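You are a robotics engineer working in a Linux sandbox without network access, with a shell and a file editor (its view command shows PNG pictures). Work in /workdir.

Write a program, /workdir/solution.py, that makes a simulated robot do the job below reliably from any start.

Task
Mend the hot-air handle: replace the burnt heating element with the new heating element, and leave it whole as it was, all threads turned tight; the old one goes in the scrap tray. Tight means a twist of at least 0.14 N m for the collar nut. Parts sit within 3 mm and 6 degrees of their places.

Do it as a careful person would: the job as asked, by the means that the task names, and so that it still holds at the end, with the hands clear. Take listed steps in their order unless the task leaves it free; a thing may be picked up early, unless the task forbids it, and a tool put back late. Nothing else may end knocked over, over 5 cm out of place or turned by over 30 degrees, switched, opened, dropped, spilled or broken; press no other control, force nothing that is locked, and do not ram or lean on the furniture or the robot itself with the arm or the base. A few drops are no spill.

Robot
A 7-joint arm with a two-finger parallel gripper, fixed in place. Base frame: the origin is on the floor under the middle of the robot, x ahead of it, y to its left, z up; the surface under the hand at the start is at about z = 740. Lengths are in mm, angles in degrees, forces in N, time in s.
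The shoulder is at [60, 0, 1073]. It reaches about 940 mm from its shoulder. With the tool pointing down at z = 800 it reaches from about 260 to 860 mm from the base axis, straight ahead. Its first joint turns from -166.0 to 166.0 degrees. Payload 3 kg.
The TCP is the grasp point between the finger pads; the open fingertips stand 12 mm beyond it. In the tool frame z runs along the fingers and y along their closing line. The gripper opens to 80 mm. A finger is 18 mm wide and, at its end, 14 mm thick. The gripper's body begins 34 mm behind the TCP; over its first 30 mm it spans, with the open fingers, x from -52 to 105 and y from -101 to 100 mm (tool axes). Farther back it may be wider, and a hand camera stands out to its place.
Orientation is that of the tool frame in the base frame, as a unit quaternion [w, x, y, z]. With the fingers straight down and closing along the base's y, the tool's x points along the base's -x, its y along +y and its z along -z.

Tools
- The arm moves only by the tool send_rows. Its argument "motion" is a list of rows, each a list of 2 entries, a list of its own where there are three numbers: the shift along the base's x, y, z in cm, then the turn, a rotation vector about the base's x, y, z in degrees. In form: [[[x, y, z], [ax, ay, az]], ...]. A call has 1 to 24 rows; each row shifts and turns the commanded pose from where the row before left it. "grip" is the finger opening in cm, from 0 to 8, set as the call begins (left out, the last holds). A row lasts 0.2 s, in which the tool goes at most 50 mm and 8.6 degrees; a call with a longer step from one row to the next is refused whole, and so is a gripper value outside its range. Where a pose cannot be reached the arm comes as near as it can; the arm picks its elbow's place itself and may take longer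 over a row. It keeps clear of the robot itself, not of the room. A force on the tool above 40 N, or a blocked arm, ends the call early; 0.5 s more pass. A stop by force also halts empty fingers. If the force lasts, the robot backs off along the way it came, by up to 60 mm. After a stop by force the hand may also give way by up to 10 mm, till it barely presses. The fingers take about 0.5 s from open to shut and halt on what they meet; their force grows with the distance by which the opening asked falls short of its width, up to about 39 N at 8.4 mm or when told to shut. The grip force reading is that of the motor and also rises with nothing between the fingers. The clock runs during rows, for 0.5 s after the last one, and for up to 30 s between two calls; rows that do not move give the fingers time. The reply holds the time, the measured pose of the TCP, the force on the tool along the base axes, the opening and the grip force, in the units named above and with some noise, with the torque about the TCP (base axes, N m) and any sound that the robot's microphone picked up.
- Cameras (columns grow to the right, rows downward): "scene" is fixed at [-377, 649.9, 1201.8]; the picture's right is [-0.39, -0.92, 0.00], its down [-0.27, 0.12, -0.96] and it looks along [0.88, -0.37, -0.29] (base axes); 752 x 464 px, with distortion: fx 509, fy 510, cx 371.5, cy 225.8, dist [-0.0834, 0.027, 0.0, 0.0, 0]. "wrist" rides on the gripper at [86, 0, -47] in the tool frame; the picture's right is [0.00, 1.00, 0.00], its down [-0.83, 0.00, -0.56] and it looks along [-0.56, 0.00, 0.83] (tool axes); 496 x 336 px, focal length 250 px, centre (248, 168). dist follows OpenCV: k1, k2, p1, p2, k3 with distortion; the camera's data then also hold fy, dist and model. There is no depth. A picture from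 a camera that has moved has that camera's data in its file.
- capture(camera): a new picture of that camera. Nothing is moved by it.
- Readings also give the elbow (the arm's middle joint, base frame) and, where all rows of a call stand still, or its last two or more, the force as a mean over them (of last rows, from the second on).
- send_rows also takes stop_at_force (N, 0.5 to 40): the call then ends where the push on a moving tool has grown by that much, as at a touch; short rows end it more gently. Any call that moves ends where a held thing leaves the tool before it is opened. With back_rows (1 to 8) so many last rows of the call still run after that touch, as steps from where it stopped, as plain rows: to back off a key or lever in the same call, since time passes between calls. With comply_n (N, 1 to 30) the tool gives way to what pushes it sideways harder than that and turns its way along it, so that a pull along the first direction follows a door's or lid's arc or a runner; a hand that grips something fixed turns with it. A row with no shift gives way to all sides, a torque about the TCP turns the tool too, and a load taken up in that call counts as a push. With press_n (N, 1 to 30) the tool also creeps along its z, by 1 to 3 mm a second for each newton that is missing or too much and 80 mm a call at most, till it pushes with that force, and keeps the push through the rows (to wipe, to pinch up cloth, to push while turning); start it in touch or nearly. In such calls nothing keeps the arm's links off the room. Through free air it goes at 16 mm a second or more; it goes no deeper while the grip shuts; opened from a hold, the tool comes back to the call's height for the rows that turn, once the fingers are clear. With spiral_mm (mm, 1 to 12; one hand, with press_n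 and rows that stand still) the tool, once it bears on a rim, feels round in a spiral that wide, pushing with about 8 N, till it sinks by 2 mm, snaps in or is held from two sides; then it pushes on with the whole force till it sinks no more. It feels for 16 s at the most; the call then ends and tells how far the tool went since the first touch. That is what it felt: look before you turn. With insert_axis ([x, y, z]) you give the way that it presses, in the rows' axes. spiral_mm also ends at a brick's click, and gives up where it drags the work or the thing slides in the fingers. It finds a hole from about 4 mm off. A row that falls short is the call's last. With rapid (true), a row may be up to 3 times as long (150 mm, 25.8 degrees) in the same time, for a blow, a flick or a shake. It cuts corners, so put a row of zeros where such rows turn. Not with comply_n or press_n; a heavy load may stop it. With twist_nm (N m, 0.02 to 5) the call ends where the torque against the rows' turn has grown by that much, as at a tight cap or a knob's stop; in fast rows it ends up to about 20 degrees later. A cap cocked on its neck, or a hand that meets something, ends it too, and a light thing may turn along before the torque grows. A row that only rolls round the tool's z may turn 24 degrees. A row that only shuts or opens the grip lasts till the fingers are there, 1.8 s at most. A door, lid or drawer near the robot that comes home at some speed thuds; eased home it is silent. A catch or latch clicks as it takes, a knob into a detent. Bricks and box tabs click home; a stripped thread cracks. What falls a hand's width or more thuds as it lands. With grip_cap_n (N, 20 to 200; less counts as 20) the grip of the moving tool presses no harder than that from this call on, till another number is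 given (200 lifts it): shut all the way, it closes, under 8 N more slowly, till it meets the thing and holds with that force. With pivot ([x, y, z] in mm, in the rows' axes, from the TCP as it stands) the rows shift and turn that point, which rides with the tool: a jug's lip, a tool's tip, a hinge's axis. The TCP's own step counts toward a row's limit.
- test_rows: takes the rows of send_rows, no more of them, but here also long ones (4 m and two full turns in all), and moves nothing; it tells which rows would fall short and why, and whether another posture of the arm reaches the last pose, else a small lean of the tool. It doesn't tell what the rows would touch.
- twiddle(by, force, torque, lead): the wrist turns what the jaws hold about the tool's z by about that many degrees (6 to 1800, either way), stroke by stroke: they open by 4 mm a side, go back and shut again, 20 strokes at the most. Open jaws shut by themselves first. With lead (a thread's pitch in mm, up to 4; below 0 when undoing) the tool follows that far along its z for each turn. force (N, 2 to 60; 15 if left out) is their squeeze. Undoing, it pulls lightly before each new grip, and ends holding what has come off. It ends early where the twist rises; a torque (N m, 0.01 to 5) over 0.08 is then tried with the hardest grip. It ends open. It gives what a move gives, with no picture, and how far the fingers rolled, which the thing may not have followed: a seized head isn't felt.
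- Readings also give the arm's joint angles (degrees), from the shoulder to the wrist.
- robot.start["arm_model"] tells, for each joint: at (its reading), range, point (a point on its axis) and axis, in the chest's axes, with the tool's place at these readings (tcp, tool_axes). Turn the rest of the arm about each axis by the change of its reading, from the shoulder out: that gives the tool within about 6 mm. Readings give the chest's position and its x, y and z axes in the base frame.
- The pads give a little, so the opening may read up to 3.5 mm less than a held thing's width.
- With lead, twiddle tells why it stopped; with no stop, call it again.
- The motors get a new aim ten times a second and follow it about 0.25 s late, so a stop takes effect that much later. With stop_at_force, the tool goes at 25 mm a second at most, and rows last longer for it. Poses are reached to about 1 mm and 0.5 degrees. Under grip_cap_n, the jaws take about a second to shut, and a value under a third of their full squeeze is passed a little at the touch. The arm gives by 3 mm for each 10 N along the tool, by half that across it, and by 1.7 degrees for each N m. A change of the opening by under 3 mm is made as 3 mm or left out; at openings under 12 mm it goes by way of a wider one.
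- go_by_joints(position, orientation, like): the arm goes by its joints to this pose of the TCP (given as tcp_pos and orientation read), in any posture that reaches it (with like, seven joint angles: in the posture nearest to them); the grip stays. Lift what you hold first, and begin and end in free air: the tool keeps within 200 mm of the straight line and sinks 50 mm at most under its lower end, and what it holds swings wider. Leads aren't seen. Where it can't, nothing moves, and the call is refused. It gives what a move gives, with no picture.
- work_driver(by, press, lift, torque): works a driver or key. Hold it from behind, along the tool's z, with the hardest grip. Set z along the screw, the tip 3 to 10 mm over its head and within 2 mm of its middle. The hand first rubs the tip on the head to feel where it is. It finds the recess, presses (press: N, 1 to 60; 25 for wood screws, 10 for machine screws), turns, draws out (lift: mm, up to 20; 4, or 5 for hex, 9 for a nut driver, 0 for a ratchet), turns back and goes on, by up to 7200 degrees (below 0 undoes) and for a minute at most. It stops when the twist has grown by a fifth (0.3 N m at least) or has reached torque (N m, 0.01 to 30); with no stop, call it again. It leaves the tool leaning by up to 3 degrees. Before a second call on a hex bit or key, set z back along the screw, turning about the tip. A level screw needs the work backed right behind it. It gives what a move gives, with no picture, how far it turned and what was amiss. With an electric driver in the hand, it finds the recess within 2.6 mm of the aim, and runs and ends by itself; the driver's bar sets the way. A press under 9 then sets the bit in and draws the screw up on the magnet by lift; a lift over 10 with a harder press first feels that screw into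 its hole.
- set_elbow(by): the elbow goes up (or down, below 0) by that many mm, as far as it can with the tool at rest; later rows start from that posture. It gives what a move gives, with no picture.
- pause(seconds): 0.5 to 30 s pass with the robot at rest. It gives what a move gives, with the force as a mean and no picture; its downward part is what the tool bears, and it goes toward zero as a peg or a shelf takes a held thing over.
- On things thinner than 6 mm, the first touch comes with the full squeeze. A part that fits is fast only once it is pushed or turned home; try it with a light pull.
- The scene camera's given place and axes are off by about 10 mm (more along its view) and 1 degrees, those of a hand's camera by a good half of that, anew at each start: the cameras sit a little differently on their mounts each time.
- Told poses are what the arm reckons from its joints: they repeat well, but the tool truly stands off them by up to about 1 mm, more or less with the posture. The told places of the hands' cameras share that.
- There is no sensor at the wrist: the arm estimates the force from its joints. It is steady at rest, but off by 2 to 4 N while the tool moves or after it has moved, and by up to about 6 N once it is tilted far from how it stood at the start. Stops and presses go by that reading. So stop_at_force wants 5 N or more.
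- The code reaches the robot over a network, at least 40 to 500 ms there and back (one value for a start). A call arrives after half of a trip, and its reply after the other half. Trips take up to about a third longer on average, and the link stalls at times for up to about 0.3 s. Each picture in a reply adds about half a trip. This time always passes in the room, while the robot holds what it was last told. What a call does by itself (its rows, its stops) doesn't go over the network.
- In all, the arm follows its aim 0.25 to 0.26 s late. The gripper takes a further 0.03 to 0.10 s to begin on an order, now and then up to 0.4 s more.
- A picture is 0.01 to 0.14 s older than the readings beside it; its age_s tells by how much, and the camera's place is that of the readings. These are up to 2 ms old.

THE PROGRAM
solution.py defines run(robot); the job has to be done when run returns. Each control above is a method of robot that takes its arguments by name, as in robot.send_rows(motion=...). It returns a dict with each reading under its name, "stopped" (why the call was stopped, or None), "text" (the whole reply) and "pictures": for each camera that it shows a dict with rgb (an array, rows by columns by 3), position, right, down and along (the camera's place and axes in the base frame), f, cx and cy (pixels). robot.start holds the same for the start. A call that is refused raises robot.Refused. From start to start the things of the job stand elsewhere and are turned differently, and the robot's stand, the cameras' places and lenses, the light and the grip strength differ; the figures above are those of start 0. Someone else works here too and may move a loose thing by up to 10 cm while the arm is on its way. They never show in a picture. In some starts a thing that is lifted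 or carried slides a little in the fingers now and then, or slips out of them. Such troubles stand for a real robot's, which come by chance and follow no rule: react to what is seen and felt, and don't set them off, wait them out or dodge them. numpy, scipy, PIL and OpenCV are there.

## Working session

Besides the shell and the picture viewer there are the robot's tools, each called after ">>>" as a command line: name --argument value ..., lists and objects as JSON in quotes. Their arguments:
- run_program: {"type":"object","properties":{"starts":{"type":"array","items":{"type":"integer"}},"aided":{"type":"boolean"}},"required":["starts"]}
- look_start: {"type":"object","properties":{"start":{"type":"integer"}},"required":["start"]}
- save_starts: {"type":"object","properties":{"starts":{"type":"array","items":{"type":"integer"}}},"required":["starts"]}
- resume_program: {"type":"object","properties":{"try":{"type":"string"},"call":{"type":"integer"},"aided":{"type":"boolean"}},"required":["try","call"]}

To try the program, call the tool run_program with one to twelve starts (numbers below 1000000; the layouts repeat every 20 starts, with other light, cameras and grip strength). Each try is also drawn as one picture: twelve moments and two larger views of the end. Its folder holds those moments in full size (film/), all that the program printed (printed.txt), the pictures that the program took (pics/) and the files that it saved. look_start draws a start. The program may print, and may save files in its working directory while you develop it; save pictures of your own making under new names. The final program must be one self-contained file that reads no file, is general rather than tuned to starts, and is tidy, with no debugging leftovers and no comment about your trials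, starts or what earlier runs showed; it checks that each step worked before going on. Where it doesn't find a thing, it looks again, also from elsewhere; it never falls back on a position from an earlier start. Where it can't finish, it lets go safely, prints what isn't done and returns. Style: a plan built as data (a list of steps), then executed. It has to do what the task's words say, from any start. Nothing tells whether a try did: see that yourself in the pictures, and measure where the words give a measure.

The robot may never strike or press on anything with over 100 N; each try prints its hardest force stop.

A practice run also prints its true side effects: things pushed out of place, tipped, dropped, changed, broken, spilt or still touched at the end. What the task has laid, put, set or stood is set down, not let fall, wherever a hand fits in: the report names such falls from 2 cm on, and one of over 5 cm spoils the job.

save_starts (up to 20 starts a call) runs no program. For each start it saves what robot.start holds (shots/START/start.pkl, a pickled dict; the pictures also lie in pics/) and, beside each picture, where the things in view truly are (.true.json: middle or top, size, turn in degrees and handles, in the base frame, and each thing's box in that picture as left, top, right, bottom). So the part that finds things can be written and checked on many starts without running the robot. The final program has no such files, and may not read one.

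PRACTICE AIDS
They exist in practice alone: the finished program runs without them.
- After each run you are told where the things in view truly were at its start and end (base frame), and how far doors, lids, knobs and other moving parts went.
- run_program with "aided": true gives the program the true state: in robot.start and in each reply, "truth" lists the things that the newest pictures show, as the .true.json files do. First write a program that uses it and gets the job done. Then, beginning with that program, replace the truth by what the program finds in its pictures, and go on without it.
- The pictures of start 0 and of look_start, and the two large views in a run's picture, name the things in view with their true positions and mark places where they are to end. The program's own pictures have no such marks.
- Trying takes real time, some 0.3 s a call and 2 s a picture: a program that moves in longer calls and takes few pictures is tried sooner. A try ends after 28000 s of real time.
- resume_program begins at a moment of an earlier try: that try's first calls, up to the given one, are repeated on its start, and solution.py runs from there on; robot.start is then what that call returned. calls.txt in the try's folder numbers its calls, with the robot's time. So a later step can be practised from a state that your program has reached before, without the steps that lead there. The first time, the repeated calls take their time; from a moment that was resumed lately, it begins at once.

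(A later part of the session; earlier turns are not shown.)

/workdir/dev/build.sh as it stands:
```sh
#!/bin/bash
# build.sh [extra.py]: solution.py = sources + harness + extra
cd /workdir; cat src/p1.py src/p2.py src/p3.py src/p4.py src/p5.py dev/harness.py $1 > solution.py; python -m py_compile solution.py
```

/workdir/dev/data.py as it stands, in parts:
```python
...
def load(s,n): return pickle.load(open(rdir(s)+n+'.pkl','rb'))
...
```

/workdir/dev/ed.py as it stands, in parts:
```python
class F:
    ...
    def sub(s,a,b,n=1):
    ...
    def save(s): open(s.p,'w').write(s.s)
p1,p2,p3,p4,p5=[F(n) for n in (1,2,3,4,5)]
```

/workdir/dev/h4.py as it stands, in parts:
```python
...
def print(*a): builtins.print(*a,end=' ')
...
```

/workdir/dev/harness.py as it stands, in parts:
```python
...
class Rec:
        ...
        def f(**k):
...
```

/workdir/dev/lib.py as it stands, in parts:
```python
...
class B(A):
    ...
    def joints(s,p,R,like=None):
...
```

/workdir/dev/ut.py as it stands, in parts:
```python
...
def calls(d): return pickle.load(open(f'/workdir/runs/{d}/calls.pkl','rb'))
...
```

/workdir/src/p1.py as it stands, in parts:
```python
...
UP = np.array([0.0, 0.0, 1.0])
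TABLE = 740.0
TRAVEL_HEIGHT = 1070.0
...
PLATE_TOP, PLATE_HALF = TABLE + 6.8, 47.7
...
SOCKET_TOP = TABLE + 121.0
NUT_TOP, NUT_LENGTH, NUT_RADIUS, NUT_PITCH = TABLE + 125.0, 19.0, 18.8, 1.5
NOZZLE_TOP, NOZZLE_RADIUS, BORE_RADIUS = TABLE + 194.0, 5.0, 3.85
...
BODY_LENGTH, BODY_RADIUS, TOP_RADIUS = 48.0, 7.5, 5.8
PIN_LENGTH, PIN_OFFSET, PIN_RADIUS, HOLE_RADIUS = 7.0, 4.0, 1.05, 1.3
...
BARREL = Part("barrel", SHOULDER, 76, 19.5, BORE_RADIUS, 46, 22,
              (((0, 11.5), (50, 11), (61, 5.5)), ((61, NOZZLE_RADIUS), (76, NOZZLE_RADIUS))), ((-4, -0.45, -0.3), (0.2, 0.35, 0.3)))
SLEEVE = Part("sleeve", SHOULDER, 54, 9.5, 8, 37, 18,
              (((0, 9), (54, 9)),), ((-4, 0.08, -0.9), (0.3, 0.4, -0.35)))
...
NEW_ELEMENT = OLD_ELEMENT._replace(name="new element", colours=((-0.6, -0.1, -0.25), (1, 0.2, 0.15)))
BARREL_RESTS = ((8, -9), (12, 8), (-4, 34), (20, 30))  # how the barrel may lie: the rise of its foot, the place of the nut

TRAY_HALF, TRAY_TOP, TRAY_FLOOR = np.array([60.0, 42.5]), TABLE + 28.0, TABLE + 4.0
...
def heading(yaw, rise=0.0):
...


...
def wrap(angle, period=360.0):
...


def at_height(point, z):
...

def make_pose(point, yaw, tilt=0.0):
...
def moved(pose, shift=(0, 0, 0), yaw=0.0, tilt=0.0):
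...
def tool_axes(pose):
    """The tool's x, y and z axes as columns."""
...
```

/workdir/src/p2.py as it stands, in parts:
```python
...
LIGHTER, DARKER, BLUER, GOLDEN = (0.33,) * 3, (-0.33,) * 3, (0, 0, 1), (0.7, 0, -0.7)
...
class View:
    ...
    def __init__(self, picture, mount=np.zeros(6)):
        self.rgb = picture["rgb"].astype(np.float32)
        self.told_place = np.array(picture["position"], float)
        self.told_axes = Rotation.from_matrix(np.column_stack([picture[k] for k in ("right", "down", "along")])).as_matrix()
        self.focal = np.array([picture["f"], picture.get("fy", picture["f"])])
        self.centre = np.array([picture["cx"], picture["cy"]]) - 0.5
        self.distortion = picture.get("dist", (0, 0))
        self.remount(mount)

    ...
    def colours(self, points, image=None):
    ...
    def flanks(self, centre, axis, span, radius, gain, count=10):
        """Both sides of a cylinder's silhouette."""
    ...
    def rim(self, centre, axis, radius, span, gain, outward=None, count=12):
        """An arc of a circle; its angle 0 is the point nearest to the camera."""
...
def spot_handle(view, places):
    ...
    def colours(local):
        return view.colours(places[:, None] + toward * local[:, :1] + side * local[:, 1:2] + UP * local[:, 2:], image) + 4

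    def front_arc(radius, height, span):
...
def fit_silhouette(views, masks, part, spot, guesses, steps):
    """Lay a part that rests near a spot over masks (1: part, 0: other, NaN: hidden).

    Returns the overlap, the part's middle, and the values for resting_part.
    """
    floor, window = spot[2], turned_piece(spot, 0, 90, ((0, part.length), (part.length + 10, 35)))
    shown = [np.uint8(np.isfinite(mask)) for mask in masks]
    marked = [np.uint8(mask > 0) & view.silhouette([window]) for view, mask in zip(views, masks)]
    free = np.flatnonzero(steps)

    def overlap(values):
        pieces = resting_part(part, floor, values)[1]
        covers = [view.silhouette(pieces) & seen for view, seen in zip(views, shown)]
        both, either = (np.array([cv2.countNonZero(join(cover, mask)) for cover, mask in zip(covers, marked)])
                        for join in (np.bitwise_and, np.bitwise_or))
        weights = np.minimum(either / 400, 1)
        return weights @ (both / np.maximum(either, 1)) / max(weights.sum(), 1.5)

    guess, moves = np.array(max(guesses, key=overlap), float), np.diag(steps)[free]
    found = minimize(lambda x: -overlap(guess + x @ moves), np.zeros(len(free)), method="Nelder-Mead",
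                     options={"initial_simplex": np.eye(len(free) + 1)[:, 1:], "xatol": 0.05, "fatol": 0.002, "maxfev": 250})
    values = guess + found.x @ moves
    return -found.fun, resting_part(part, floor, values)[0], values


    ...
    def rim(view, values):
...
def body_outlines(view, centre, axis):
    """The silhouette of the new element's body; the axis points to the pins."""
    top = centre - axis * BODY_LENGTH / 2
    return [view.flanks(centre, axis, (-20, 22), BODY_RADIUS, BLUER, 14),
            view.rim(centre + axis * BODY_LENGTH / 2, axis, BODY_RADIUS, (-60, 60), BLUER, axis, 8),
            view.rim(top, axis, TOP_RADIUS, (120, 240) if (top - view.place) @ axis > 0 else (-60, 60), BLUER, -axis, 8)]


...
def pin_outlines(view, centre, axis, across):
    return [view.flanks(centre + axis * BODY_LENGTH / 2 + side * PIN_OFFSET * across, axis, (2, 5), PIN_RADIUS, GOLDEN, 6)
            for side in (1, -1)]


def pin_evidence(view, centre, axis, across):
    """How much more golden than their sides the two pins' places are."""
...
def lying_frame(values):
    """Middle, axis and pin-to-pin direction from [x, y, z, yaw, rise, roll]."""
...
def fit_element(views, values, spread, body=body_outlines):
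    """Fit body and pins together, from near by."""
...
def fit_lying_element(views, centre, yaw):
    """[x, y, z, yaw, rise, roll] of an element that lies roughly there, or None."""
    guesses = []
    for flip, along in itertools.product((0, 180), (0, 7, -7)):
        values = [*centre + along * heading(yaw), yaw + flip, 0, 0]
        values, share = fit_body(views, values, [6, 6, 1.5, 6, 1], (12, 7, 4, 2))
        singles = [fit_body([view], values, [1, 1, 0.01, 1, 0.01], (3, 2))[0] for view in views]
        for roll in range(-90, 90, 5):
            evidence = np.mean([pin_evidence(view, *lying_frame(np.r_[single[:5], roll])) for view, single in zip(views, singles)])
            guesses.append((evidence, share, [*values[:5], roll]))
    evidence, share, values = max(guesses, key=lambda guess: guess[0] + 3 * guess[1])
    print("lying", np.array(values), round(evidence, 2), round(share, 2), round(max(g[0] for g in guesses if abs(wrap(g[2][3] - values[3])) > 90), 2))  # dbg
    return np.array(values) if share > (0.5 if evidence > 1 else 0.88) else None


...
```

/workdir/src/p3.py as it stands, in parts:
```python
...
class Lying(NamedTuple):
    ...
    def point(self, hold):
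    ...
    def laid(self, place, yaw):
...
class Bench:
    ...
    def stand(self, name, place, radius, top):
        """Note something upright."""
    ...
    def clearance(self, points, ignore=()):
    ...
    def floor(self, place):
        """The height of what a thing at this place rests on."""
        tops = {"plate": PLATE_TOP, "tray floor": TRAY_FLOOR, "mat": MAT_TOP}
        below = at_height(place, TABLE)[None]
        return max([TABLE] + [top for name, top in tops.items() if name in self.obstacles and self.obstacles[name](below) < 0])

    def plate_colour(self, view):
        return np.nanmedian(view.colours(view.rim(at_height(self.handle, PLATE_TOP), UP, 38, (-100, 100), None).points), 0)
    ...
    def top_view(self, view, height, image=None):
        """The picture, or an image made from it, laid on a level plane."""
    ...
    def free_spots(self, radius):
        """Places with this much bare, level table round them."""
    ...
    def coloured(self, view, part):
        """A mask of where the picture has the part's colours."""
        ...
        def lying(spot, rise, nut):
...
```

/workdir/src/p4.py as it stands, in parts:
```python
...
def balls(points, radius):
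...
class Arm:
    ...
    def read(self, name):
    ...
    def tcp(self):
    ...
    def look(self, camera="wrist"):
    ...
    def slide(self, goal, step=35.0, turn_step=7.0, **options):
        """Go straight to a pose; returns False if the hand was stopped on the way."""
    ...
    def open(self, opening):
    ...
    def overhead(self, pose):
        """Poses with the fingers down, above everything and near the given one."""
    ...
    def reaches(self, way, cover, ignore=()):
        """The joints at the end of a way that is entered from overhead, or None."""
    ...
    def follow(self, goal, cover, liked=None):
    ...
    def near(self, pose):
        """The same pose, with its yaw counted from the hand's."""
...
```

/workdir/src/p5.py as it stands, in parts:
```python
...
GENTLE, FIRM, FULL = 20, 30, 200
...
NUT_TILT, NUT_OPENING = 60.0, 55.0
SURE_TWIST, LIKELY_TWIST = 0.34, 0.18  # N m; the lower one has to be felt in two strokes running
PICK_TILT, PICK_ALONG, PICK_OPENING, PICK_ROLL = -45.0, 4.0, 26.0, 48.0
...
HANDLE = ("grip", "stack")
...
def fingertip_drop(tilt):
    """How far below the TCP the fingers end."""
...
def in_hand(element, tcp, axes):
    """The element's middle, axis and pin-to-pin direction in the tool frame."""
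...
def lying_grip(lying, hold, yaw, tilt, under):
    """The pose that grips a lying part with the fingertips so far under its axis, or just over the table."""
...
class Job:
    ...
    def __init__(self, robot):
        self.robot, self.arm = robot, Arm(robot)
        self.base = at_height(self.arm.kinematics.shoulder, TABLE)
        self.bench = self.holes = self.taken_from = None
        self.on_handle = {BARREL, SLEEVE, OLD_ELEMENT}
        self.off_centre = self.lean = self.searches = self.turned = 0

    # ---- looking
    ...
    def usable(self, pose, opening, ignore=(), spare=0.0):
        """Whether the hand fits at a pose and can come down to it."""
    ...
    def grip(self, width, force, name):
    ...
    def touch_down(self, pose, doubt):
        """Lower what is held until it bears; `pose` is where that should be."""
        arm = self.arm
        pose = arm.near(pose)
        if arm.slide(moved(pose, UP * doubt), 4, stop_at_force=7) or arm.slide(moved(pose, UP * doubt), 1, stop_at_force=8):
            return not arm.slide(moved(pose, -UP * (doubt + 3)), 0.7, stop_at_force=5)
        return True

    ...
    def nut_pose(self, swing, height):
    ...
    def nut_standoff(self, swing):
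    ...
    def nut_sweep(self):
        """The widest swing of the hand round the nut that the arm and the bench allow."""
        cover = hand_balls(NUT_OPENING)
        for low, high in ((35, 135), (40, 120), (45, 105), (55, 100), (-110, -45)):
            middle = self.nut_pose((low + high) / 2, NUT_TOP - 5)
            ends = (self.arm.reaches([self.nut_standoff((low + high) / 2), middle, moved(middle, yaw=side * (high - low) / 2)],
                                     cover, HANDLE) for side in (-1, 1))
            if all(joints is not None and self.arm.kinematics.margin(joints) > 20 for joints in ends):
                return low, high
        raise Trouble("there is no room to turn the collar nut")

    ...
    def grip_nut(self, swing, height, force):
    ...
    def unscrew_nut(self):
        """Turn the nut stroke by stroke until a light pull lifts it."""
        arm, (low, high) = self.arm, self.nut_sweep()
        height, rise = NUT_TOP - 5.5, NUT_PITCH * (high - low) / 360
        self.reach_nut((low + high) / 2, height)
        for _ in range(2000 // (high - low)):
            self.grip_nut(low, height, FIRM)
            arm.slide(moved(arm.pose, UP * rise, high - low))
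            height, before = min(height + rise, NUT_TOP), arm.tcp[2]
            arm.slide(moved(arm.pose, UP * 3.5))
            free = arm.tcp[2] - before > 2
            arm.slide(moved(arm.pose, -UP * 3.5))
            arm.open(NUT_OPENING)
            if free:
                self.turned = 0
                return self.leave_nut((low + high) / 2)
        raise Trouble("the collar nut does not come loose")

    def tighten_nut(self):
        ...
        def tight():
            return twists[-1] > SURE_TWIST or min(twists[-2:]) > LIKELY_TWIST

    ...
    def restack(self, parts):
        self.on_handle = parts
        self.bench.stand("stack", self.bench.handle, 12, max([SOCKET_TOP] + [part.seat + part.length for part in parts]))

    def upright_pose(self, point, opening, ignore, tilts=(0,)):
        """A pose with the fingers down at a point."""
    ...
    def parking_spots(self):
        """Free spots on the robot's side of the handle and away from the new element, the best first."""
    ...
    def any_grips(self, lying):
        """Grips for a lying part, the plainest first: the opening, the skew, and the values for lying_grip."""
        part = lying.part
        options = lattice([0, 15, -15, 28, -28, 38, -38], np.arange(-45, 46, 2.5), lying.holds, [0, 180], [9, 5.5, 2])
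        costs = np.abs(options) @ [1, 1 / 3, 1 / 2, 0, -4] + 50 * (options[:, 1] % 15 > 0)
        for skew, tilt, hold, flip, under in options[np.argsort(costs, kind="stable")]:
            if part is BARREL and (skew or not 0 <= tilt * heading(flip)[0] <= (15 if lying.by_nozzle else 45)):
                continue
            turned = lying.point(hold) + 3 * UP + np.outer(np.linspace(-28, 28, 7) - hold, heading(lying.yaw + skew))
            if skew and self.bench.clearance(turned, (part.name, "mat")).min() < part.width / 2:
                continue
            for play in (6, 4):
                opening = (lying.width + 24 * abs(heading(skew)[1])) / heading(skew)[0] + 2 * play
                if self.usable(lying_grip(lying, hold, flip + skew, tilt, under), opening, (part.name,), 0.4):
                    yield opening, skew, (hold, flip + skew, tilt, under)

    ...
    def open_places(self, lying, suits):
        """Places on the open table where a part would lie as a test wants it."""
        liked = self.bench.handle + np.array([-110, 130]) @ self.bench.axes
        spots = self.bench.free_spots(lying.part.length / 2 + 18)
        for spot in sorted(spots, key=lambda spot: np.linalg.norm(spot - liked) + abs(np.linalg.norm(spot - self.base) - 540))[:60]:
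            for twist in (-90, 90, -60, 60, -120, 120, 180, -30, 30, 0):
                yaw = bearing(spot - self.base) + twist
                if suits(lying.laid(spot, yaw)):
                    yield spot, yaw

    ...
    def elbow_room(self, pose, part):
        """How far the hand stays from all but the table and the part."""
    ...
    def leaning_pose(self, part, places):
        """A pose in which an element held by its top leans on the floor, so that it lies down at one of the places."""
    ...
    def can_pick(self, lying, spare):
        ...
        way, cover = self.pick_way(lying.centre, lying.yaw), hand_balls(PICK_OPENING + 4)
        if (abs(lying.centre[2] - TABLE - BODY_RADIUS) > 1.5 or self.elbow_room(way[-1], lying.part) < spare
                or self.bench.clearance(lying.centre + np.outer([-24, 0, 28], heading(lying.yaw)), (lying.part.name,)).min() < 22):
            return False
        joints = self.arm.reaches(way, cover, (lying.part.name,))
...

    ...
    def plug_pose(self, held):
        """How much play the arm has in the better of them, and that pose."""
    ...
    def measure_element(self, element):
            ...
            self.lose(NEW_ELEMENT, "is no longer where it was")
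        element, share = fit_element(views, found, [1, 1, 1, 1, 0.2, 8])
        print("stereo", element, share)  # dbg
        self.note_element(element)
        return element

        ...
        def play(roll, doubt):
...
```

```bash
cd /workdir && cat > dev/n1.py <<'E'
import pickle,sys,glob,numpy as np
from scipy.spatial.transform import Rotation as R
np.set_printoptions(precision=2,suppress=True,linewidth=220)
for d in sorted(glob.glob('runs/'+sys.argv[1]+'*')):
    try: calls=pickle.load(open(d+'/calls.pkl','rb'))
    except Exception as e: continue
    L=open(d+'/log.txt').read().split('\n')
    idx=[int(l.split()[0]) for l in L if ' open<tighten_nut' in l]
    tw=[];sp=[];f=[];gf=[]
    for n in idx:
        a,b=calls[n-1][2],calls[n][2]
        Ra,Rb=(R.from_quat(np.roll(r['orientation'],-1)) for r in (a,b))
        sp.append((Rb*Ra.inv()).as_rotvec(degrees=True)[2]); tw.append(a['ft_torque'][2]-b['ft_torque'][2])
        f.append(np.linalg.norm(np.array(a['ft_force'])-b['ft_force'])); gf.append(a['grasp_force'])
    print(d[5:]); print(' tw',np.array(tw)); print(' sp',-np.array(sp)/1.7); print(' dF',np.round(f,1)); print(' gf',np.round(gf))
E
python dev/n1.py 037
```

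```text
037_start55
 tw [-0.02 -0.02 -0.01 -0.02 -0.02  0.06  0.07 -0.07 -0.04 -0.02  0.37]
 sp [-0.11 -0.01 -0.   -0.    0.07 -0.   -0.01  0.08 -0.01  0.01 -0.  ]
 dF [4.8 5.  5.7 5.3 4.5 4.2 5.8 3.8 3.7 5.5 6.1]
 gf [20. 21. 20. 20. 17. 20. 21. 21. 21. 21. 30.]
037_start56
 tw [-0.09  0.05  0.01 -0.03 -0.03 -0.02 -0.02 -0.04  0.06 -0.05  0.63]
 sp [-0.05  0.03  0.08  0.03 -0.08 -0.   -0.09 -0.   -0.04  0.04 -0.02]
 dF [5.7 5.  6.5 5.8 4.8 5.  4.9 5.1 5.1 5.8 3.8]
 gf [18. 18. 18. 18. 18. 18. 18. 18. 19. 18. 23.]
037_start57
 tw [-0.07 -0.06 -0.02 -0.02 -0.02  0.07  0.04  0.04 -0.03  0.    0.04 -0.01 -0.01  0.03 -0.01  0.02  0.    0.45]
 sp [ 0.13 -0.    0.07  0.08 -0.05 -0.   -0.08  0.07  0.03 -0.03 -0.18 -0.   -0.   -0.07  0.04 -0.02 -0.07 -0.  ]
 dF [4.  5.3 6.7 5.5 5.7 4.9 7.1 5.8 5.9 5.4 7.  3.6 5.4 5.  4.3 6.4 6.8 4.7]
 gf [19. 19. 19. 20. 19. 19. 19. 20. 18. 20. 20. 19. 20. 20. 20. 20. 24. 26.]
037_start58
 tw [-0.01  0.07  0.    0.01 -0.16 -0.06 -0.12 -0.05  0.   -0.15  0.27  0.06  0.17  0.21  0.2 ]
 sp [ 0.04  0.02  0.07 -0.    0.09  0.11 -0.   -0.    0.13  0.02 -0.02  0.3  -0.02 -0.02 -0.  ]
 dF [5.1 6.3 4.8 7.6 6.  4.7 5.4 6.5 4.8 4.9 4.1 1.2 7.8 6.4 4.6]
 gf [19. 18. 19. 18. 18. 19. 18. 18. 20. 19. 22. 23. 26. 24. 24.]
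037_start63
 tw [-0.17 -0.3   0.09  0.    0.19 -0.03 -0.03 -0.03 -0.01  0.06  0.5 ]
 sp [-0.14 -0.   -0.   -0.08 -0.28 -0.05  0.05  0.07  0.02  0.02 -0.02]
 dF [2.6 4.  3.3 4.6 4.  4.1 5.2 5.7 4.3 2.1 6. ]
 gf [20. 18. 18. 19. 20. 28. 19. 19. 18. 18. 28.]
037_start64
 tw [ 0.08  0.01 -0.19 -0.07 -0.14 -0.22  0.01  0.05  0.   -0.09 -0.02 -0.19 -0.01 -0.34 -0.06 -0.02 -0.08  0.21  0.23]
 sp [-0.08 -0.   -0.    0.13 -0.03 -0.   -0.    0.05 -0.   -0.   -0.02  0.04 -0.    0.1   0.05  0.01 -0.06  0.05 -0.  ]
 dF [5.4 5.8 6.5 6.4 4.2 5.3 6.2 5.5 6.2 5.8 5.3 5.5 5.1 4.6 5.9 5.8 5.9 5.5 1.9]
 gf [22. 22. 22. 22. 22. 22. 22. 22. 22. 22. 22. 22. 22. 22. 22. 22. 22. 22. 22.]
037_start66
 tw [-0.03 -0.04 -0.05  0.    0.02 -0.04 -0.01 -0.01  0.02 -0.04  0.21  0.13  0.12  0.56]
 sp [ 0.04  0.02  0.1  -0.    0.02 -0.09 -0.08 -0.01  0.09 -0.   -0.05  0.37  0.24  0.11]
 dF [7.3 6.4 7.5 5.3 6.4 7.7 4.4 6.5 7.4 6.2 4.9 1.7 1.6 5. ]
 gf [19. 18. 20. 18. 19. 19. 18. 19. 18. 19. 28. 27. 29. 28.]
037_start67
 tw [-0.05  0.03 -0.04  0.2  -0.05  0.01 -0.04 -0.04  0.04  0.07  0.02 -0.01  0.03  0.22  0.18  0.09 -0.04  0.17  0.2   0.29]
 sp [ 0.08 -0.02  0.05 -0.   -0.    0.11 -0.04 -0.07 -0.05  0.11 -0.   -0.26  0.11  0.08 -0.02  0.3   0.1   0.35  0.02  0.35]
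 dF [5.6 5.  4.3 4.4 5.5 4.9 4.1 5.9 3.9 4.9 7.3 3.2 5.4 3.5 4.3 1.7 3.6 3.6 7.1 3.9]
 gf [18. 17. 17. 17. 29. 16. 18. 18. 16. 19. 18. 17. 29. 29. 29. 29. 29. 29. 29. 29.]
037_start68
 tw [-0.03  0.    0.01  0.03  0.    0.03 -0.06 -0.1  -0.01  0.06  0.36]
 sp [-0.03 -0.05  0.08  0.   -0.08  0.01  0.05  0.1   0.05  0.11 -0.  ]
 dF [5.9 8.7 6.1 7.  9.2 4.4 6.1 5.4 6.8 5.3 4. ]
 gf [20. 19. 20. 19. 21. 20. 20. 20. 20. 20. 25.]
037_start73
 tw [ 0.04 -0.02 -0.08 -0.03 -0.05  0.    0.07 -0.02 -0.11  0.03 -0.04  0.   -0.03  0.03 -0.03  0.01 -0.13  0.45]
 sp [ 0.05  0.02 -0.04 -0.   -0.03  0.05 -0.   -0.07  0.05 -0.   -0.    0.06 -0.03 -0.    0.06 -0.   -0.   -0.02]
 dF [5.9 7.1 5.7 5.2 6.5 4.9 4.7 5.  6.5 5.4 6.9 5.1 5.5 4.7 5.2 5.1 6.3 8.8]
 gf [18. 18. 18. 18. 17. 17. 18. 19. 19. 19. 19. 18. 19. 18. 19. 19. 31. 33.]
```

```bash
cd /workdir && for d in runs/03[0-7]* runs/02[5-9]*; do [ -f $d/log.txt ] || continue; n=$(grep -c "close<grip<grip_nut<unscrew_nut" $d/log.txt); t=$(grep '^## twists' $d/log.txt | tail -1); [ -n "$t" ] && python3 - "$d" "$n" "$t" <<'E'
import sys
d,n,t=sys.argv[1:]; v=t.split()[2:]; tot=int(v[0]); tw=[float(x) for x in v[2:]]; s=tot/len(tw)
first=[int((i+1)*s) for i,x in enumerate(tw) if x>0.17 and (i+1)*s>800]
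print(d[5:], 's',int(s),'un',int(int(n)*s),'tot',tot,'first',first[:1], tw[-4:])
E
done
```

```text
030_start40 s 100 un 1100 tot 1200 first [1100] [-0.02, -0.01, 0.31, 0.44]
030_start41 s 100 un 1100 tot 1100 first [1100] [0.07, -0.02, -0.01, 0.58]
030_start42 s 100 un 1100 tot 1200 first [1200] [-0.02, -0.05, 0.1, 0.41]
030_start43 s 100 un 1100 tot 1100 first [1100] [-0.05, 0.01, 0.0, 0.45]
030_start44 s 60 un 1140 tot 1080 first [1080] [-0.03, 0.0, -0.12, 0.41]
030_start45 s 100 un 1100 tot 1200 first [1100] [0.01, -0.05, 0.3, 0.43]
030_start50 s 100 un 1100 tot 1300 first [1100] [-0.1, 0.33, 0.18, 0.59]
030_start51 s 100 un 1100 tot 1100 first [1100] [-0.03, 0.03, 0.03, 0.47]
030_start53 s 60 un 1140 tot 1260 first [1140] [0.11, 0.25, -0.14, 0.59]
030_start59 s 100 un 1100 tot 1300 first [1200] [0.0, -0.01, 0.18, 0.55]
036_start48 s 100 un 1100 tot 1200 first [1200] [0.04, -0.01, 0.0, 0.5]
036_start49 s 100 un 1200 tot 1100 first [1100] [-0.06, 0.03, -0.07, 0.38]
036_start52 s 100 un 1100 tot 1100 first [1100] [-0.09, 0.04, -0.03, 0.47]
036_start54 s 100 un 1100 tot 1300 first [1200] [-0.03, 0.14, 0.19, 0.29]
037_start55 s 100 un 1100 tot 1100 first [1100] [-0.07, -0.04, -0.02, 0.37]
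037_start56 s 100 un 1100 tot 1100 first [1100] [-0.04, 0.06, -0.05, 0.63]
037_start57 s 60 un 1140 tot 1080 first [1080] [-0.01, 0.02, 0.0, 0.45]
037_start58 s 100 un 1100 tot 1500 first [1100] [0.06, 0.17, 0.21, 0.2]
037_start63 s 100 un 1100 tot 1100 first [1100] [-0.03, -0.01, 0.06, 0.5]
037_start64 s 60 un 1140 tot 1140 first [1080] [-0.02, -0.08, 0.21, 0.23]
037_start66 s 100 un 1100 tot 1400 first [1100] [0.21, 0.13, 0.12, 0.56]
037_start67 s 80 un 1120 tot 1600 first [1120] [-0.04, 0.17, 0.2, 0.29]
037_start68 s 100 un 1100 tot 1100 first [1100] [-0.1, -0.01, 0.06, 0.36]
037_start73 s 60 un 1080 tot 1080 first [1080] [-0.03, 0.01, -0.13, 0.45]
027_start0 s 100 un 1100 tot 1100 first [1100] [-0.02, -0.04, 0.01, 0.41]
027_start1 s 100 un 1100 tot 1100 first [1100] [0.04, -0.01, 0.05, 0.63]
027_start2 s 100 un 1100 tot 1200 first [1100] [-0.03, -0.07, 0.21, 0.58]
028_start7 s 80 un 1120 tot 1200 first [1200] [-0.03, -0.05, 0.15, 0.56]
028_start8 s 100 un 1100 tot 1200 first [1200] [0.0, 0.02, 0.08, 0.36]
028_start9 s 100 un 1100 tot 1300 first [1100] [0.05, 0.19, -0.12, 0.5]
029_start12 s 100 un 1100 tot 1100 first [1100] [-0.05, -0.01, 0.01, 0.24]
029_start13 s 60 un 1140 tot 1080 first [1080] [0.17, -0.06, -0.09, 0.33]
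029_start14 s 100 un 1100 tot 1100 first [1100] [-0.04, 0.03, 0.03, 0.45]
029_start15 s 100 un 1100 tot 1100 first [1100] [-0.03, -0.04, 0.0, 0.4]
029_start16 s 100 un 1100 tot 1100 first [1100] [-0.02, 0.01, -0.03, 0.31]
029_start17 s 60 un 1140 tot 1080 first [1080] [0.02, 0.03, 0.1, 0.25]
029_start18 s 100 un 1100 tot 1200 first [1100] [-0.02, 0.01, 0.19, 0.55]
029_start19 s 100 un 1100 tot 1200 first [1000] [-0.14, 0.19, 0.11, 0.27]
```

```bash
cd /workdir && cp -r src dev/src_ctx7a && cat dev/ed.py && for n in 110 120 125 130; do echo "$n: $(cat src/p?.py | grep -v '# dbg' | awk -v n=$n 'length>n' | wc -l)"; done; for f in src/p?.py; do grep -n . $f | grep -v '# dbg' | awk -v f=$f '{l=$0; sub(/^[0-9]+:/,"",l); if (length(l)>120) print f":"$0}' | cut -c1-30; done | tr '\n' ' ' | sed 's/  */ /g' | cut -c1-200; python -m pyflakes --version; python -m black --version; python -m pycodestyle --version
```

```text
class F:
    def __init__(s,n): s.p=f'/workdir/src/p{n}.py'; s.s=open(s.p).read()
    def sub(s,a,b,n=1):
        assert s.s.count(a)==n,(s.s.count(a),a); s.s=s.s.replace(a,b); s.save()
    def between(s,a,b,new):
        i=s.s.index(a); j=s.s.index(b,i) if b else len(s.s); s.s=s.s[:i]+new+s.s[j:]; s.save()
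    def save(s): open(s.p,'w').write(s.s)
p1,p2,p3,p4,p5=[F(n) for n in (1,2,3,4,5)]
110: 83
120: 35
125: 15
130: 9
src/p1.py:47: ((( src/p1.py:53:BARREL_RESTS = (( src/p2.py:21: self.told src/p2.py:134: return v src/p2.py:218: src/p2.py:265: view src/p2.py:275: return [view src/p2.py:316: evid src/p3.py:104: retur
python3.13: No module named pyflakes
python3.13: No module named black
python3.13: No module named pycodestyle
```

```bash
cd /workdir && cat > dev/k1.py <<'E'
from ed import *
import re
# no extra looks
p5.s=''.join(l for l in p5.s.splitlines(True) if not (l.strip().endswith('# dbg') and 'look()' in l)); p5.save()
# nut rule
p5.sub("self.off_centre = self.lean = self.searches = self.turned = 0","self.off_centre = self.lean = self.searches = self.turned = self.thread = 0")
p5.sub("""        for _ in range(2000 // (high - low)):
            self.grip_nut(low, height, FIRM)""","""        for turned in range(high - low, 2000, high - low):
            self.grip_nut(low, height, FIRM)""")
p5.sub("                self.turned = 0\n","                self.turned, self.thread = 0, max(self.thread, turned)\n")
p5.sub("return twists[-1] > SURE_TWIST or min(twists[-2:]) > LIKELY_TWIST","return twists[-1] > SURE_TWIST or min(twists[-2:]) > LIKELY_TWIST and self.turned > self.thread")
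p5.sub("# N m; the lower one has to be felt in two strokes running","# N m; the lower one counts if felt twice running at the thread's end")
# line lengths
p1.sub("""(((0, 11.5), (50, 11), (61, 5.5)), ((61, NOZZLE_RADIUS), (76, NOZZLE_RADIUS))), ((-4, -0.45, -0.3), (0.2, 0.35, 0.3)))""",
"""(((0, 11.5), (50, 11), (61, 5.5)), ((61, NOZZLE_RADIUS), (76, NOZZLE_RADIUS))),
              ((-4, -0.45, -0.3), (0.2, 0.35, 0.3)))""")
p1.sub("""BARREL_RESTS = ((8, -9), (12, 8), (-4, 34), (20, 30))  # how the barrel may lie: the rise of its foot, the place of the nut""",
"""
# How the barrel may lie: the rise of its foot, and the place of the nut on it.
BARREL_RESTS = ((8, -9), (12, 8), (-4, 34), (20, 30))""")
p2.sub("""        self.told_axes = Rotation.from_matrix(np.column_stack([picture[k] for k in ("right", "down", "along")])).as_matrix()
""","""        axes = np.column_stack([picture[name] for name in ("right", "down", "along")])
        self.told_axes = Rotation.from_matrix(axes).as_matrix()
""")
p2.sub("""        return view.colours(places[:, None] + toward * local[:, :1] + side * local[:, 1:2] + UP * local[:, 2:], image) + 4
""","""        points = places[:, None] + toward * local[:, :1] + side * local[:, 1:2] + UP * local[:, 2:]
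        return view.colours(points, image) + 4
""")
p2.sub("""    found = minimize(lambda x: -overlap(guess + x @ moves), np.zeros(len(free)), method="Nelder-Mead",
                     options={"initial_simplex": np.eye(len(free) + 1)[:, 1:], "xatol": 0.05, "fatol": 0.002, "maxfev": 250})
""","""    options = {"initial_simplex": np.eye(len(free) + 1)[:, 1:], "xatol": 0.05, "fatol": 0.002, "maxfev": 250}
    found = minimize(lambda x: -overlap(guess + x @ moves), np.zeros(len(free)), method="Nelder-Mead", options=options)
""")
p2.sub("""    top = centre - axis * BODY_LENGTH / 2
""","""    top = centre - axis * BODY_LENGTH / 2
    top_arc = (120, 240) if (top - view.place) @ axis > 0 else (-60, 60)
""")
p2.sub("TOP_RADIUS, (120, 240) if (top - view.place) @ axis > 0 else (-60, 60), BLUER","TOP_RADIUS, top_arc, BLUER")
p2.sub("""    return [view.flanks(centre + axis * BODY_LENGTH / 2 + side * PIN_OFFSET * across, axis, (2, 5), PIN_RADIUS, GOLDEN, 6)
            for side in (1, -1)]""","""    foot = centre + axis * BODY_LENGTH / 2
    return [view.flanks(foot + side * PIN_OFFSET * across, axis, (2, 5), PIN_RADIUS, GOLDEN, 6) for side in (1, -1)]""")
p2.sub("""            evidence = np.mean([pin_evidence(view, *lying_frame(np.r_[single[:5], roll])) for view, single in zip(views, singles)])
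""","""            evidence = np.mean([pin_evidence(view, *lying_frame(np.r_[single[:5], roll]))
                                for view, single in zip(views, singles)])
""")
E
cd dev && python k1.py && cd .. && for f in src/p?.py; do grep -n . $f | grep -v '# dbg' | awk -v f=$f '{l=$0; sub(/^[0-9]+:/,"",l); if (length(l)>120) print f":"$0}'; done
```

```text
src/p3.py:104:        return max([TABLE] + [top for name, top in tops.items() if name in self.obstacles and self.obstacles[name](below) < 0])
src/p3.py:107:        return np.nanmedian(view.colours(view.rim(at_height(self.handle, PLATE_TOP), UP, 38, (-100, 100), None).points), 0)
src/p3.py:158:        inside = np.abs(self.local[5::10, 5::10].reshape(-1, 2) - self.local.mean((0, 1))) < np.multiply(self.SHAPE, self.CELL / 2) - radius
src/p3.py:251:        layers = np.array([self.top_view(view, TABLE + part.radius, image)[..., 0] for view, image in zip(views, images)])
src/p3.py:286:        layer = self.top_view(view, TRAY_FLOOR + part.radius, np.dstack([np.float32(self.coloured(view, part))] * 3))[..., 0]
src/p4.py:206:        while self.pose[2] < TRAVEL_HEIGHT - 5 and not any(self.follow(top, self.cover) for top in self.overhead(self.pose)):
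src/p4.py:221:            reading = self.robot.go_by_joints(position=pose[:3].tolist(), orientation=quaternion.tolist(), like=joints.tolist())
src/p5.py:97:        """Search the bench for a part whose place is not known; if it is not seen there, it is felt for on the handle."""
src/p5.py:162:        if arm.slide(moved(pose, UP * doubt), 4, stop_at_force=7) or arm.slide(moved(pose, UP * doubt), 1, stop_at_force=8):
src/p5.py:188:            if arm.slide(inside, 0.6, stop_at_force=5) or arm.tcp[2] < touch[2] - 0.8 and arm.slide(inside, 0.6, stop_at_force=9):
src/p5.py:207:                self.taken_from = self.leaning_pose(part, [(spot, self.bench.yaw + 180) for spot in self.parking_spots()])
src/p5.py:227:            ends = (self.arm.reaches([self.nut_standoff((low + high) / 2), middle, moved(middle, yaw=side * (high - low) / 2)],
src/p5.py:297:        self.bench.stand("stack", self.bench.handle, 12, max([SOCKET_TOP] + [part.seat + part.length for part in parts]))
src/p5.py:371:        pose = first((pose for pose in poses if self.usable(pose, part.width + 20, spare=20)), f"there is no place for the {part.name}")
src/p5.py:385:        seated = self.upright_pose(at_height(bench.handle, part.seat + part.grip), part.width + 20, ("stack",), [self.lean])
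src/p5.py:431:        opening, skew, (hold, yaw, tilt, under) = first(self.any_grips(lying), f"there is no room to grip the {part.name}")
src/p5.py:434:        goals = ((lying_grip(goal, hold, yaw - skew, tilt, under), goal) for goal in (lying.laid(*place) for place in places))
src/p5.py:439:        arm.load = balls((np.array([goal.point(along) for along in (-20, 0, 20)]) - pose[:3]) @ tool_axes(pose), part.radius + 8)
src/p5.py:448:        for spot in sorted(spots, key=lambda spot: np.linalg.norm(spot - liked) + abs(np.linalg.norm(spot - self.base) - 540))[:60]:
src/p5.py:479:            for lean, spot, twist in itertools.product((0, 7, 14), self.parking_spots()[:40], (180, 135, -135, 90, -90)):
src/p5.py:514:        poses = (make_pose(middle - 27 * heading(yaw) + UP * 1.5, yaw, tilt) for tilt in (-40, -30, -20) for middle, yaw in places)
src/p5.py:516:        return first((pose for pose in poses if self.usable(pose, part.width + 10, spare=3)), f"there is no place for the {part.name}")
src/p5.py:585:                or self.bench.clearance(lying.centre + np.outer([-24, 0, 28], heading(lying.yaw)), (lying.part.name,)).min() < 22):
src/p5.py:624:        pose = make_pose(element[:3] - way / 2 + UP * (BODY_RADIUS + fingertip_drop(PICK_TILT)), element[3] + 180, PICK_TILT)
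src/p5.py:644:            return min(self.plug_pose(in_hand(np.r_[element[:5], roll + k * doubt], grip[:3], tool_axes(grip)))[0] for k in (-1, 1))
src/p5.py:651:            goal = max((PICK_ROLL, -PICK_ROLL), key=lambda goal: min(play(goal, 10), 22) - abs(wrap(goal - roll, 180)) / 100)
src/p5.py:695:        pose = self.upright_pose(at_height(self.bench.handle, part.seat + part.length + fingertip_drop(0)), 0, ("stack",))
```

```bash
cd /workdir && cat > dev/k2.py <<'E'
from ed import *
p3.sub("""        below = at_height(place, TABLE)[None]
        return max([TABLE] + [top for name, top in tops.items() if name in self.obstacles and self.obstacles[name](below) < 0])
""","""        below = at_height(place, TABLE)[None]
        return max((top for name, top in tops.items() if name in self.obstacles and self.obstacles[name](below) < 0),
                   default=TABLE)
""")
p3.sub("""        return np.nanmedian(view.colours(view.rim(at_height(self.handle, PLATE_TOP), UP, 38, (-100, 100), None).points), 0)
""","""        arc = view.rim(at_height(self.handle, PLATE_TOP), UP, 38, (-100, 100), None)
        return np.nanmedian(view.colours(arc.points), 0)
""")
p3.sub("""        inside = np.abs(self.local[5::10, 5::10].reshape(-1, 2) - self.local.mean((0, 1))) < np.multiply(self.SHAPE, self.CELL / 2) - radius
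""","""        from_middle = np.abs(self.local[5::10, 5::10].reshape(-1, 2) - self.local.mean((0, 1)))
        inside = from_middle < np.multiply(self.SHAPE, self.CELL / 2) - radius
""")
p3.sub("""        layers = np.array([self.top_view(view, TABLE + part.radius, image)[..., 0] for view, image in zip(views, images)])
""","""        layers = [self.top_view(view, TABLE + part.radius, image)[..., 0] for view, image in zip(views, images)]
""")
p3.sub("""        layer = self.top_view(view, TRAY_FLOOR + part.radius, np.dstack([np.float32(self.coloured(view, part))] * 3))[..., 0]
""","""        image = np.dstack([np.float32(self.coloured(view, part))] * 3)
        layer = self.top_view(view, TRAY_FLOOR + part.radius, image)[..., 0]
""")
p4.sub("""        while self.pose[2] < TRAVEL_HEIGHT - 5 and not any(self.follow(top, self.cover) for top in self.overhead(self.pose)):
""","""        while self.pose[2] < TRAVEL_HEIGHT - 5:
            if any(self.follow(top, self.cover) for top in self.overhead(self.pose)):
                return
""")
p4.sub("""            reading = self.robot.go_by_joints(position=pose[:3].tolist(), orientation=quaternion.tolist(), like=joints.tolist())
""","""            reading = self.robot.go_by_joints(position=pose[:3].tolist(), orientation=quaternion.tolist(),
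                                              like=joints.tolist())
""")
p5.sub('''"""Search the bench for a part whose place is not known; if it is not seen there, it is felt for on the handle."""''',
'''"""Search the bench for a lost part; if it is not seen there, it is felt for on the handle."""''')
p5.sub("""        pose = arm.near(pose)
        if arm.slide(moved(pose, UP * doubt), 4, stop_at_force=7) or arm.slide(moved(pose, UP * doubt), 1, stop_at_force=8):
            return not arm.slide(moved(pose, -UP * (doubt + 3)), 0.7, stop_at_force=5)
""","""        above, below = (moved(arm.near(pose), UP * height) for height in (doubt, -doubt - 3))
        if arm.slide(above, 4, stop_at_force=7) or arm.slide(above, 1, stop_at_force=8):
            return not arm.slide(below, 0.7, stop_at_force=5)
""")
p5.sub("""            if arm.slide(inside, 0.6, stop_at_force=5) or arm.tcp[2] < touch[2] - 0.8 and arm.slide(inside, 0.6, stop_at_force=9):
""","""            if (arm.slide(inside, 0.6, stop_at_force=5)
                    or arm.tcp[2] < touch[2] - 0.8 and arm.slide(inside, 0.6, stop_at_force=9)):
""")
p5.sub("""                self.taken_from = self.leaning_pose(part, [(spot, self.bench.yaw + 180) for spot in self.parking_spots()])
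""","""                places = [(spot, self.bench.yaw + 180) for spot in self.parking_spots()]
                self.taken_from = self.leaning_pose(part, places)
""")
p5.sub("""            middle = self.nut_pose((low + high) / 2, NUT_TOP - 5)
            ends = (self.arm.reaches([self.nut_standoff((low + high) / 2), middle, moved(middle, yaw=side * (high - low) / 2)],
                                     cover, HANDLE) for side in (-1, 1))
""","""            standoff, middle = self.nut_standoff((low + high) / 2), self.nut_pose((low + high) / 2, NUT_TOP - 5)
            ends = (self.arm.reaches([standoff, middle, moved(middle, yaw=side * (high - low) / 2)], cover, HANDLE)
                    for side in (-1, 1))
""")
p5.sub("""        self.on_handle = parts
        self.bench.stand("stack", self.bench.handle, 12, max([SOCKET_TOP] + [part.seat + part.length for part in parts]))
""","""        self.on_handle = parts
        top = max((part.seat + part.length for part in parts), default=SOCKET_TOP)
        self.bench.stand("stack", self.bench.handle, 12, top)
""")
p5.sub("""        pose = first((pose for pose in poses if self.usable(pose, part.width + 20, spare=20)), f"there is no place for the {part.name}")
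""","""        pose = first((pose for pose in poses if self.usable(pose, part.width + 20, spare=20)),
                     f"there is no place for the {part.name}")
""")
p5.sub("""        seated = self.upright_pose(at_height(bench.handle, part.seat + part.grip), part.width + 20, ("stack",), [self.lean])
""","""        point = at_height(bench.handle, part.seat + part.grip)
        seated = self.upright_pose(point, part.width + 20, ("stack",), [self.lean])
""")
p5.sub("""        opening, skew, (hold, yaw, tilt, under) = first(self.any_grips(lying), f"there is no room to grip the {part.name}")
""","""        opening, skew, hold, yaw, tilt, under = first(self.any_grips(lying), f"the {part.name} cannot be gripped")
""")
p5.sub("yield opening, skew, (hold, flip + skew, tilt, under)","yield opening, skew, hold, flip + skew, tilt, under")
p5.sub("""        goals = ((lying_grip(goal, hold, yaw - skew, tilt, under), goal) for goal in (lying.laid(*place) for place in places))
        pose, goal = first((found for found in goals if self.usable(found[0], lying.width + 9, (part.name,))),
                           f"there is no place to lay the {part.name}")
""","""        goals = (lying.laid(*place) for place in places)
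        options = ((lying_grip(goal, hold, yaw - skew, tilt, under), goal) for goal in goals)
        pose, goal = first((option for option in options if self.usable(option[0], lying.width + 9, (part.name,))),
                           f"there is no place to lay the {part.name}")
""")
p5.sub("""        arm.load = balls((np.array([goal.point(along) for along in (-20, 0, 20)]) - pose[:3]) @ tool_axes(pose), part.radius + 8)
""","""        spine = np.array([goal.point(along) for along in (-20, 0, 20)])
        arm.load = balls((spine - pose[:3]) @ tool_axes(pose), part.radius + 8)
""")
p5.sub("""        spots = self.bench.free_spots(lying.part.length / 2 + 18)
        for spot in sorted(spots, key=lambda spot: np.linalg.norm(spot - liked) + abs(np.linalg.norm(spot - self.base) - 540))[:60]:
""","""        spots = sorted(self.bench.free_spots(lying.part.length / 2 + 18),
                       key=lambda spot: np.linalg.norm(spot - liked) + abs(np.linalg.norm(spot - self.base) - 540))
        for spot in spots[:60]:
""")
p5.sub("""            for lean, spot, twist in itertools.product((0, 7, 14), self.parking_spots()[:40], (180, 135, -135, 90, -90)):
""","""            spots = self.parking_spots()[:40]
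            for lean, spot, twist in itertools.product((0, 7, 14), spots, (180, 135, -135, 90, -90)):
""")
p5.sub("""        poses = (make_pose(middle - 27 * heading(yaw) + UP * 1.5, yaw, tilt) for tilt in (-40, -30, -20) for middle, yaw in places)
        poses = (moved(pose, -part.grip * tool_axes(pose)[:, 2]) for pose in poses)
        return first((pose for pose in poses if self.usable(pose, part.width + 10, spare=3)), f"there is no place for the {part.name}")
""","""        feet = (make_pose(middle - 27 * heading(yaw) + UP * 1.5, yaw, tilt)
                for tilt in (-40, -30, -20) for middle, yaw in places)
        poses = (moved(foot, -part.grip * tool_axes(foot)[:, 2]) for foot in feet)
        return first((pose for pose in poses if self.usable(pose, part.width + 10, spare=3)),
                     f"there is no place for the {part.name}")
""")
p5.sub("""        if (abs(lying.centre[2] - TABLE - BODY_RADIUS) > 1.5 or self.elbow_room(way[-1], lying.part) < spare
                or self.bench.clearance(lying.centre + np.outer([-24, 0, 28], heading(lying.yaw)), (lying.part.name,)).min() < 22):
""","""        spine = lying.centre + np.outer([-24, 0, 28], heading(lying.yaw))
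        if (abs(lying.centre[2] - TABLE - BODY_RADIUS) > 1.5 or self.elbow_room(way[-1], lying.part) < spare
                or self.bench.clearance(spine, (lying.part.name,)).min() < 22):
""")
p5.sub("""        pose = make_pose(element[:3] - way / 2 + UP * (BODY_RADIUS + fingertip_drop(PICK_TILT)), element[3] + 180, PICK_TILT)
""","""        point = element[:3] - way / 2 + UP * (BODY_RADIUS + fingertip_drop(PICK_TILT))
        pose = make_pose(point, element[3] + 180, PICK_TILT)
""")
p5.sub("""            return min(self.plug_pose(in_hand(np.r_[element[:5], roll + k * doubt], grip[:3], tool_axes(grip)))[0] for k in (-1, 1))
""","""            return min(self.plug_pose(in_hand(np.r_[element[:5], roll + error], grip[:3], tool_axes(grip)))[0]
                       for error in (-doubt, doubt))
""")
p5.sub("""            goal = max((PICK_ROLL, -PICK_ROLL), key=lambda goal: min(play(goal, 10), 22) - abs(wrap(goal - roll, 180)) / 100)
""","""            goal = max((PICK_ROLL, -PICK_ROLL),
                       key=lambda goal: min(play(goal, 10), 22) - abs(wrap(goal - roll, 180)) / 100)
""")
p5.sub("""        pose = self.upright_pose(at_height(self.bench.handle, part.seat + part.length + fingertip_drop(0)), 0, ("stack",))
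""","""        point = at_height(self.bench.handle, part.seat + part.length + fingertip_drop(0))
        pose = self.upright_pose(point, 0, ("stack",))
""")
E
cd dev && python k2.py && cd .. && for f in src/p?.py; do grep -n . $f | grep -v '# dbg' | awk -v f=$f '{l=$0; sub(/^[0-9]+:/,"",l); if (length(l)>120) print f":"$0}'; done; grep -n "any_grips" src/p5.py; cat > dev/final.sh <<'E'
#!/bin/bash
# final.sh: solution.py = sources without the debugging lines
cd /workdir; cat src/p1.py src/p2.py src/p3.py src/p4.py src/p5.py | grep -v '# dbg' | sed -e :a -e '/^\n*$/{$d;N;ba' -e '}' > solution.py; python -m py_compile solution.py
E
bash dev/final.sh; tail -5 solution.py | cat -A | cut -c1-80; cat > dev/unused.py <<'E'
import ast,re,collections
s=open('/workdir/solution.py').read(); t=ast.parse(s)
cnt=collections.Counter(re.findall(r'[A-Za-z_]\w*',re.sub(r'(?s)""".*?"""','',s)))
print('once:',[n.name for n in ast.walk(t) if isinstance(n,(ast.FunctionDef,ast.ClassDef)) and cnt[n.name]<2])
for n in t.body:
    if isinstance(n,ast.Assign):
        for x in ast.walk(n.targets[0]):
            if isinstance(x,ast.Name) and cnt[x.id]<2: print('const',x.id)
    if isinstance(n,(ast.Import,ast.ImportFrom)):
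        for a in n.names:
            if cnt[(a.asname or a.name)]<2: print('import',a.name)
for f in ast.walk(t):
    if isinstance(f,ast.FunctionDef):
        st={x.id for x in ast.walk(f) if isinstance(x,ast.Name) and isinstance(x.ctx,ast.Store)}|{a.arg for a in f.args.args}
        ld={x.id for x in ast.walk(f) if isinstance(x,ast.Name) and isinstance(x.ctx,ast.Load)}
        u=st-ld-{'_','self'}
        if u: print(f.name,u)
attrs=collections.Counter((x.attr,type(x.ctx).__name__) for x in ast.walk(t) if isinstance(x,ast.Attribute))
print([a for a,c in attrs if c=='Store' and (a,'Load') not in attrs])
E
python dev/unused.py; grep -n "#" solution.py | cut -c1-170
```

```text
412:    def any_grips(self, lying):
436:        opening, skew, hold, yaw, tilt, under = first(self.any_grips(lying), f"the {part.name} cannot be gripped")
547:            if bench.floor(lying.centre) == TRAY_FLOOR and (abs(lying.rise) < 12 or not any(self.any_grips(lying))):
    for index, (_, step, *arguments) in enumerate(PLAN):$
        if not carry_out(job, step, arguments):$
            print("Stopped. Not done: " + "; ".join(title for title, *_ in PLAN[
            return$
    print("The handle is mended.")$
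once: ['run']
measure_element {'share'}
[]
21:# The handle, as heights above the floor and radii.
28:# The heating element: a ceramic body with two pins at its foot.
36:    seat: float  # the height of its foot there
38:    radius: float  # the widest
39:    bore: float  # the radius of the hole in its top
40:    grip: float  # how far from the foot it is gripped upright
41:    width: float  # and how wide it is there
42:    shape: tuple  # convex pieces, each as rings (distance from the foot, radius)
43:    colours: tuple  # bounds on the logarithms of G, R/G and B/G, the handle's plate being 0
55:# How the barrel may lie: the rise of its foot, and the place of the nut on it.
66:# ---------------------------------------------------------------- geometry
130:# Balls on the forearm: along it from the wrist, along the wrist's axis, radius.
144:        self.low[3] = max(self.low[3], 28)  # the elbow is stretched out at about this angle
197:# ---------------------------------------------------------------- pictures
199:FINGER_ROW = 228  # the wrist camera sees the fingers from this row on
208:    gain: tuple  # the weights of R, G and B in which the inside exceeds the outside; None for any change
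529:# ---------------------------------------------------------------- the bench
560:    yaw: float  # the heading of its foot
562:    rest: float = BODY_RADIUS  # how high its middle is over its lowest point
563:    nut: float = 0.0  # how far from the barrel's foot the nut begins
831:# ---------------------------------------------------------------- the arm
865:    # ---- readings
902:    # ---- plain moves
957:        for _ in range(3):  # a stop by force halts the fingers
963:    # ---- planned moves
1071:# ---------------------------------------------------------------- the job
1073:# Views of the bench: ahead of the handle, to its left, height, and yaw, as seen from the robot.
1081:SURE_TWIST, LIKELY_TWIST = 0.34, 0.18  # N m; the lower one counts if felt twice running at the thread's end
1122:    # ---- looking
1194:    # ---- gripping and setting down
1281:    # ---- the collar nut
1361:    # ---- parts that stand
1475:    # ---- parts that lie
1564:    # ---- the old element
1617:    # ---- the new element
1752:        for view in views:  # measure the element again, as if the hand had not moved
1834:        except Exception as trouble:  # a refused call or a failed fit is met like any other trouble
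```

```bash
cd /workdir && cat > dev/k3.py <<'E'
from ed import *
p5.sub("""        element, share = fit_element(views, found, [1, 1, 1, 1, 0.2, 8])
        print("stereo", element, share)  # dbg
""","""        element, _ = fit_element(views, found, [1, 1, 1, 1, 0.2, 8])
        print("stereo", element, _)  # dbg
""")
E
cd dev && python k3.py && cd .. && bash dev/build.sh && echo ok
```

```text
ok
```

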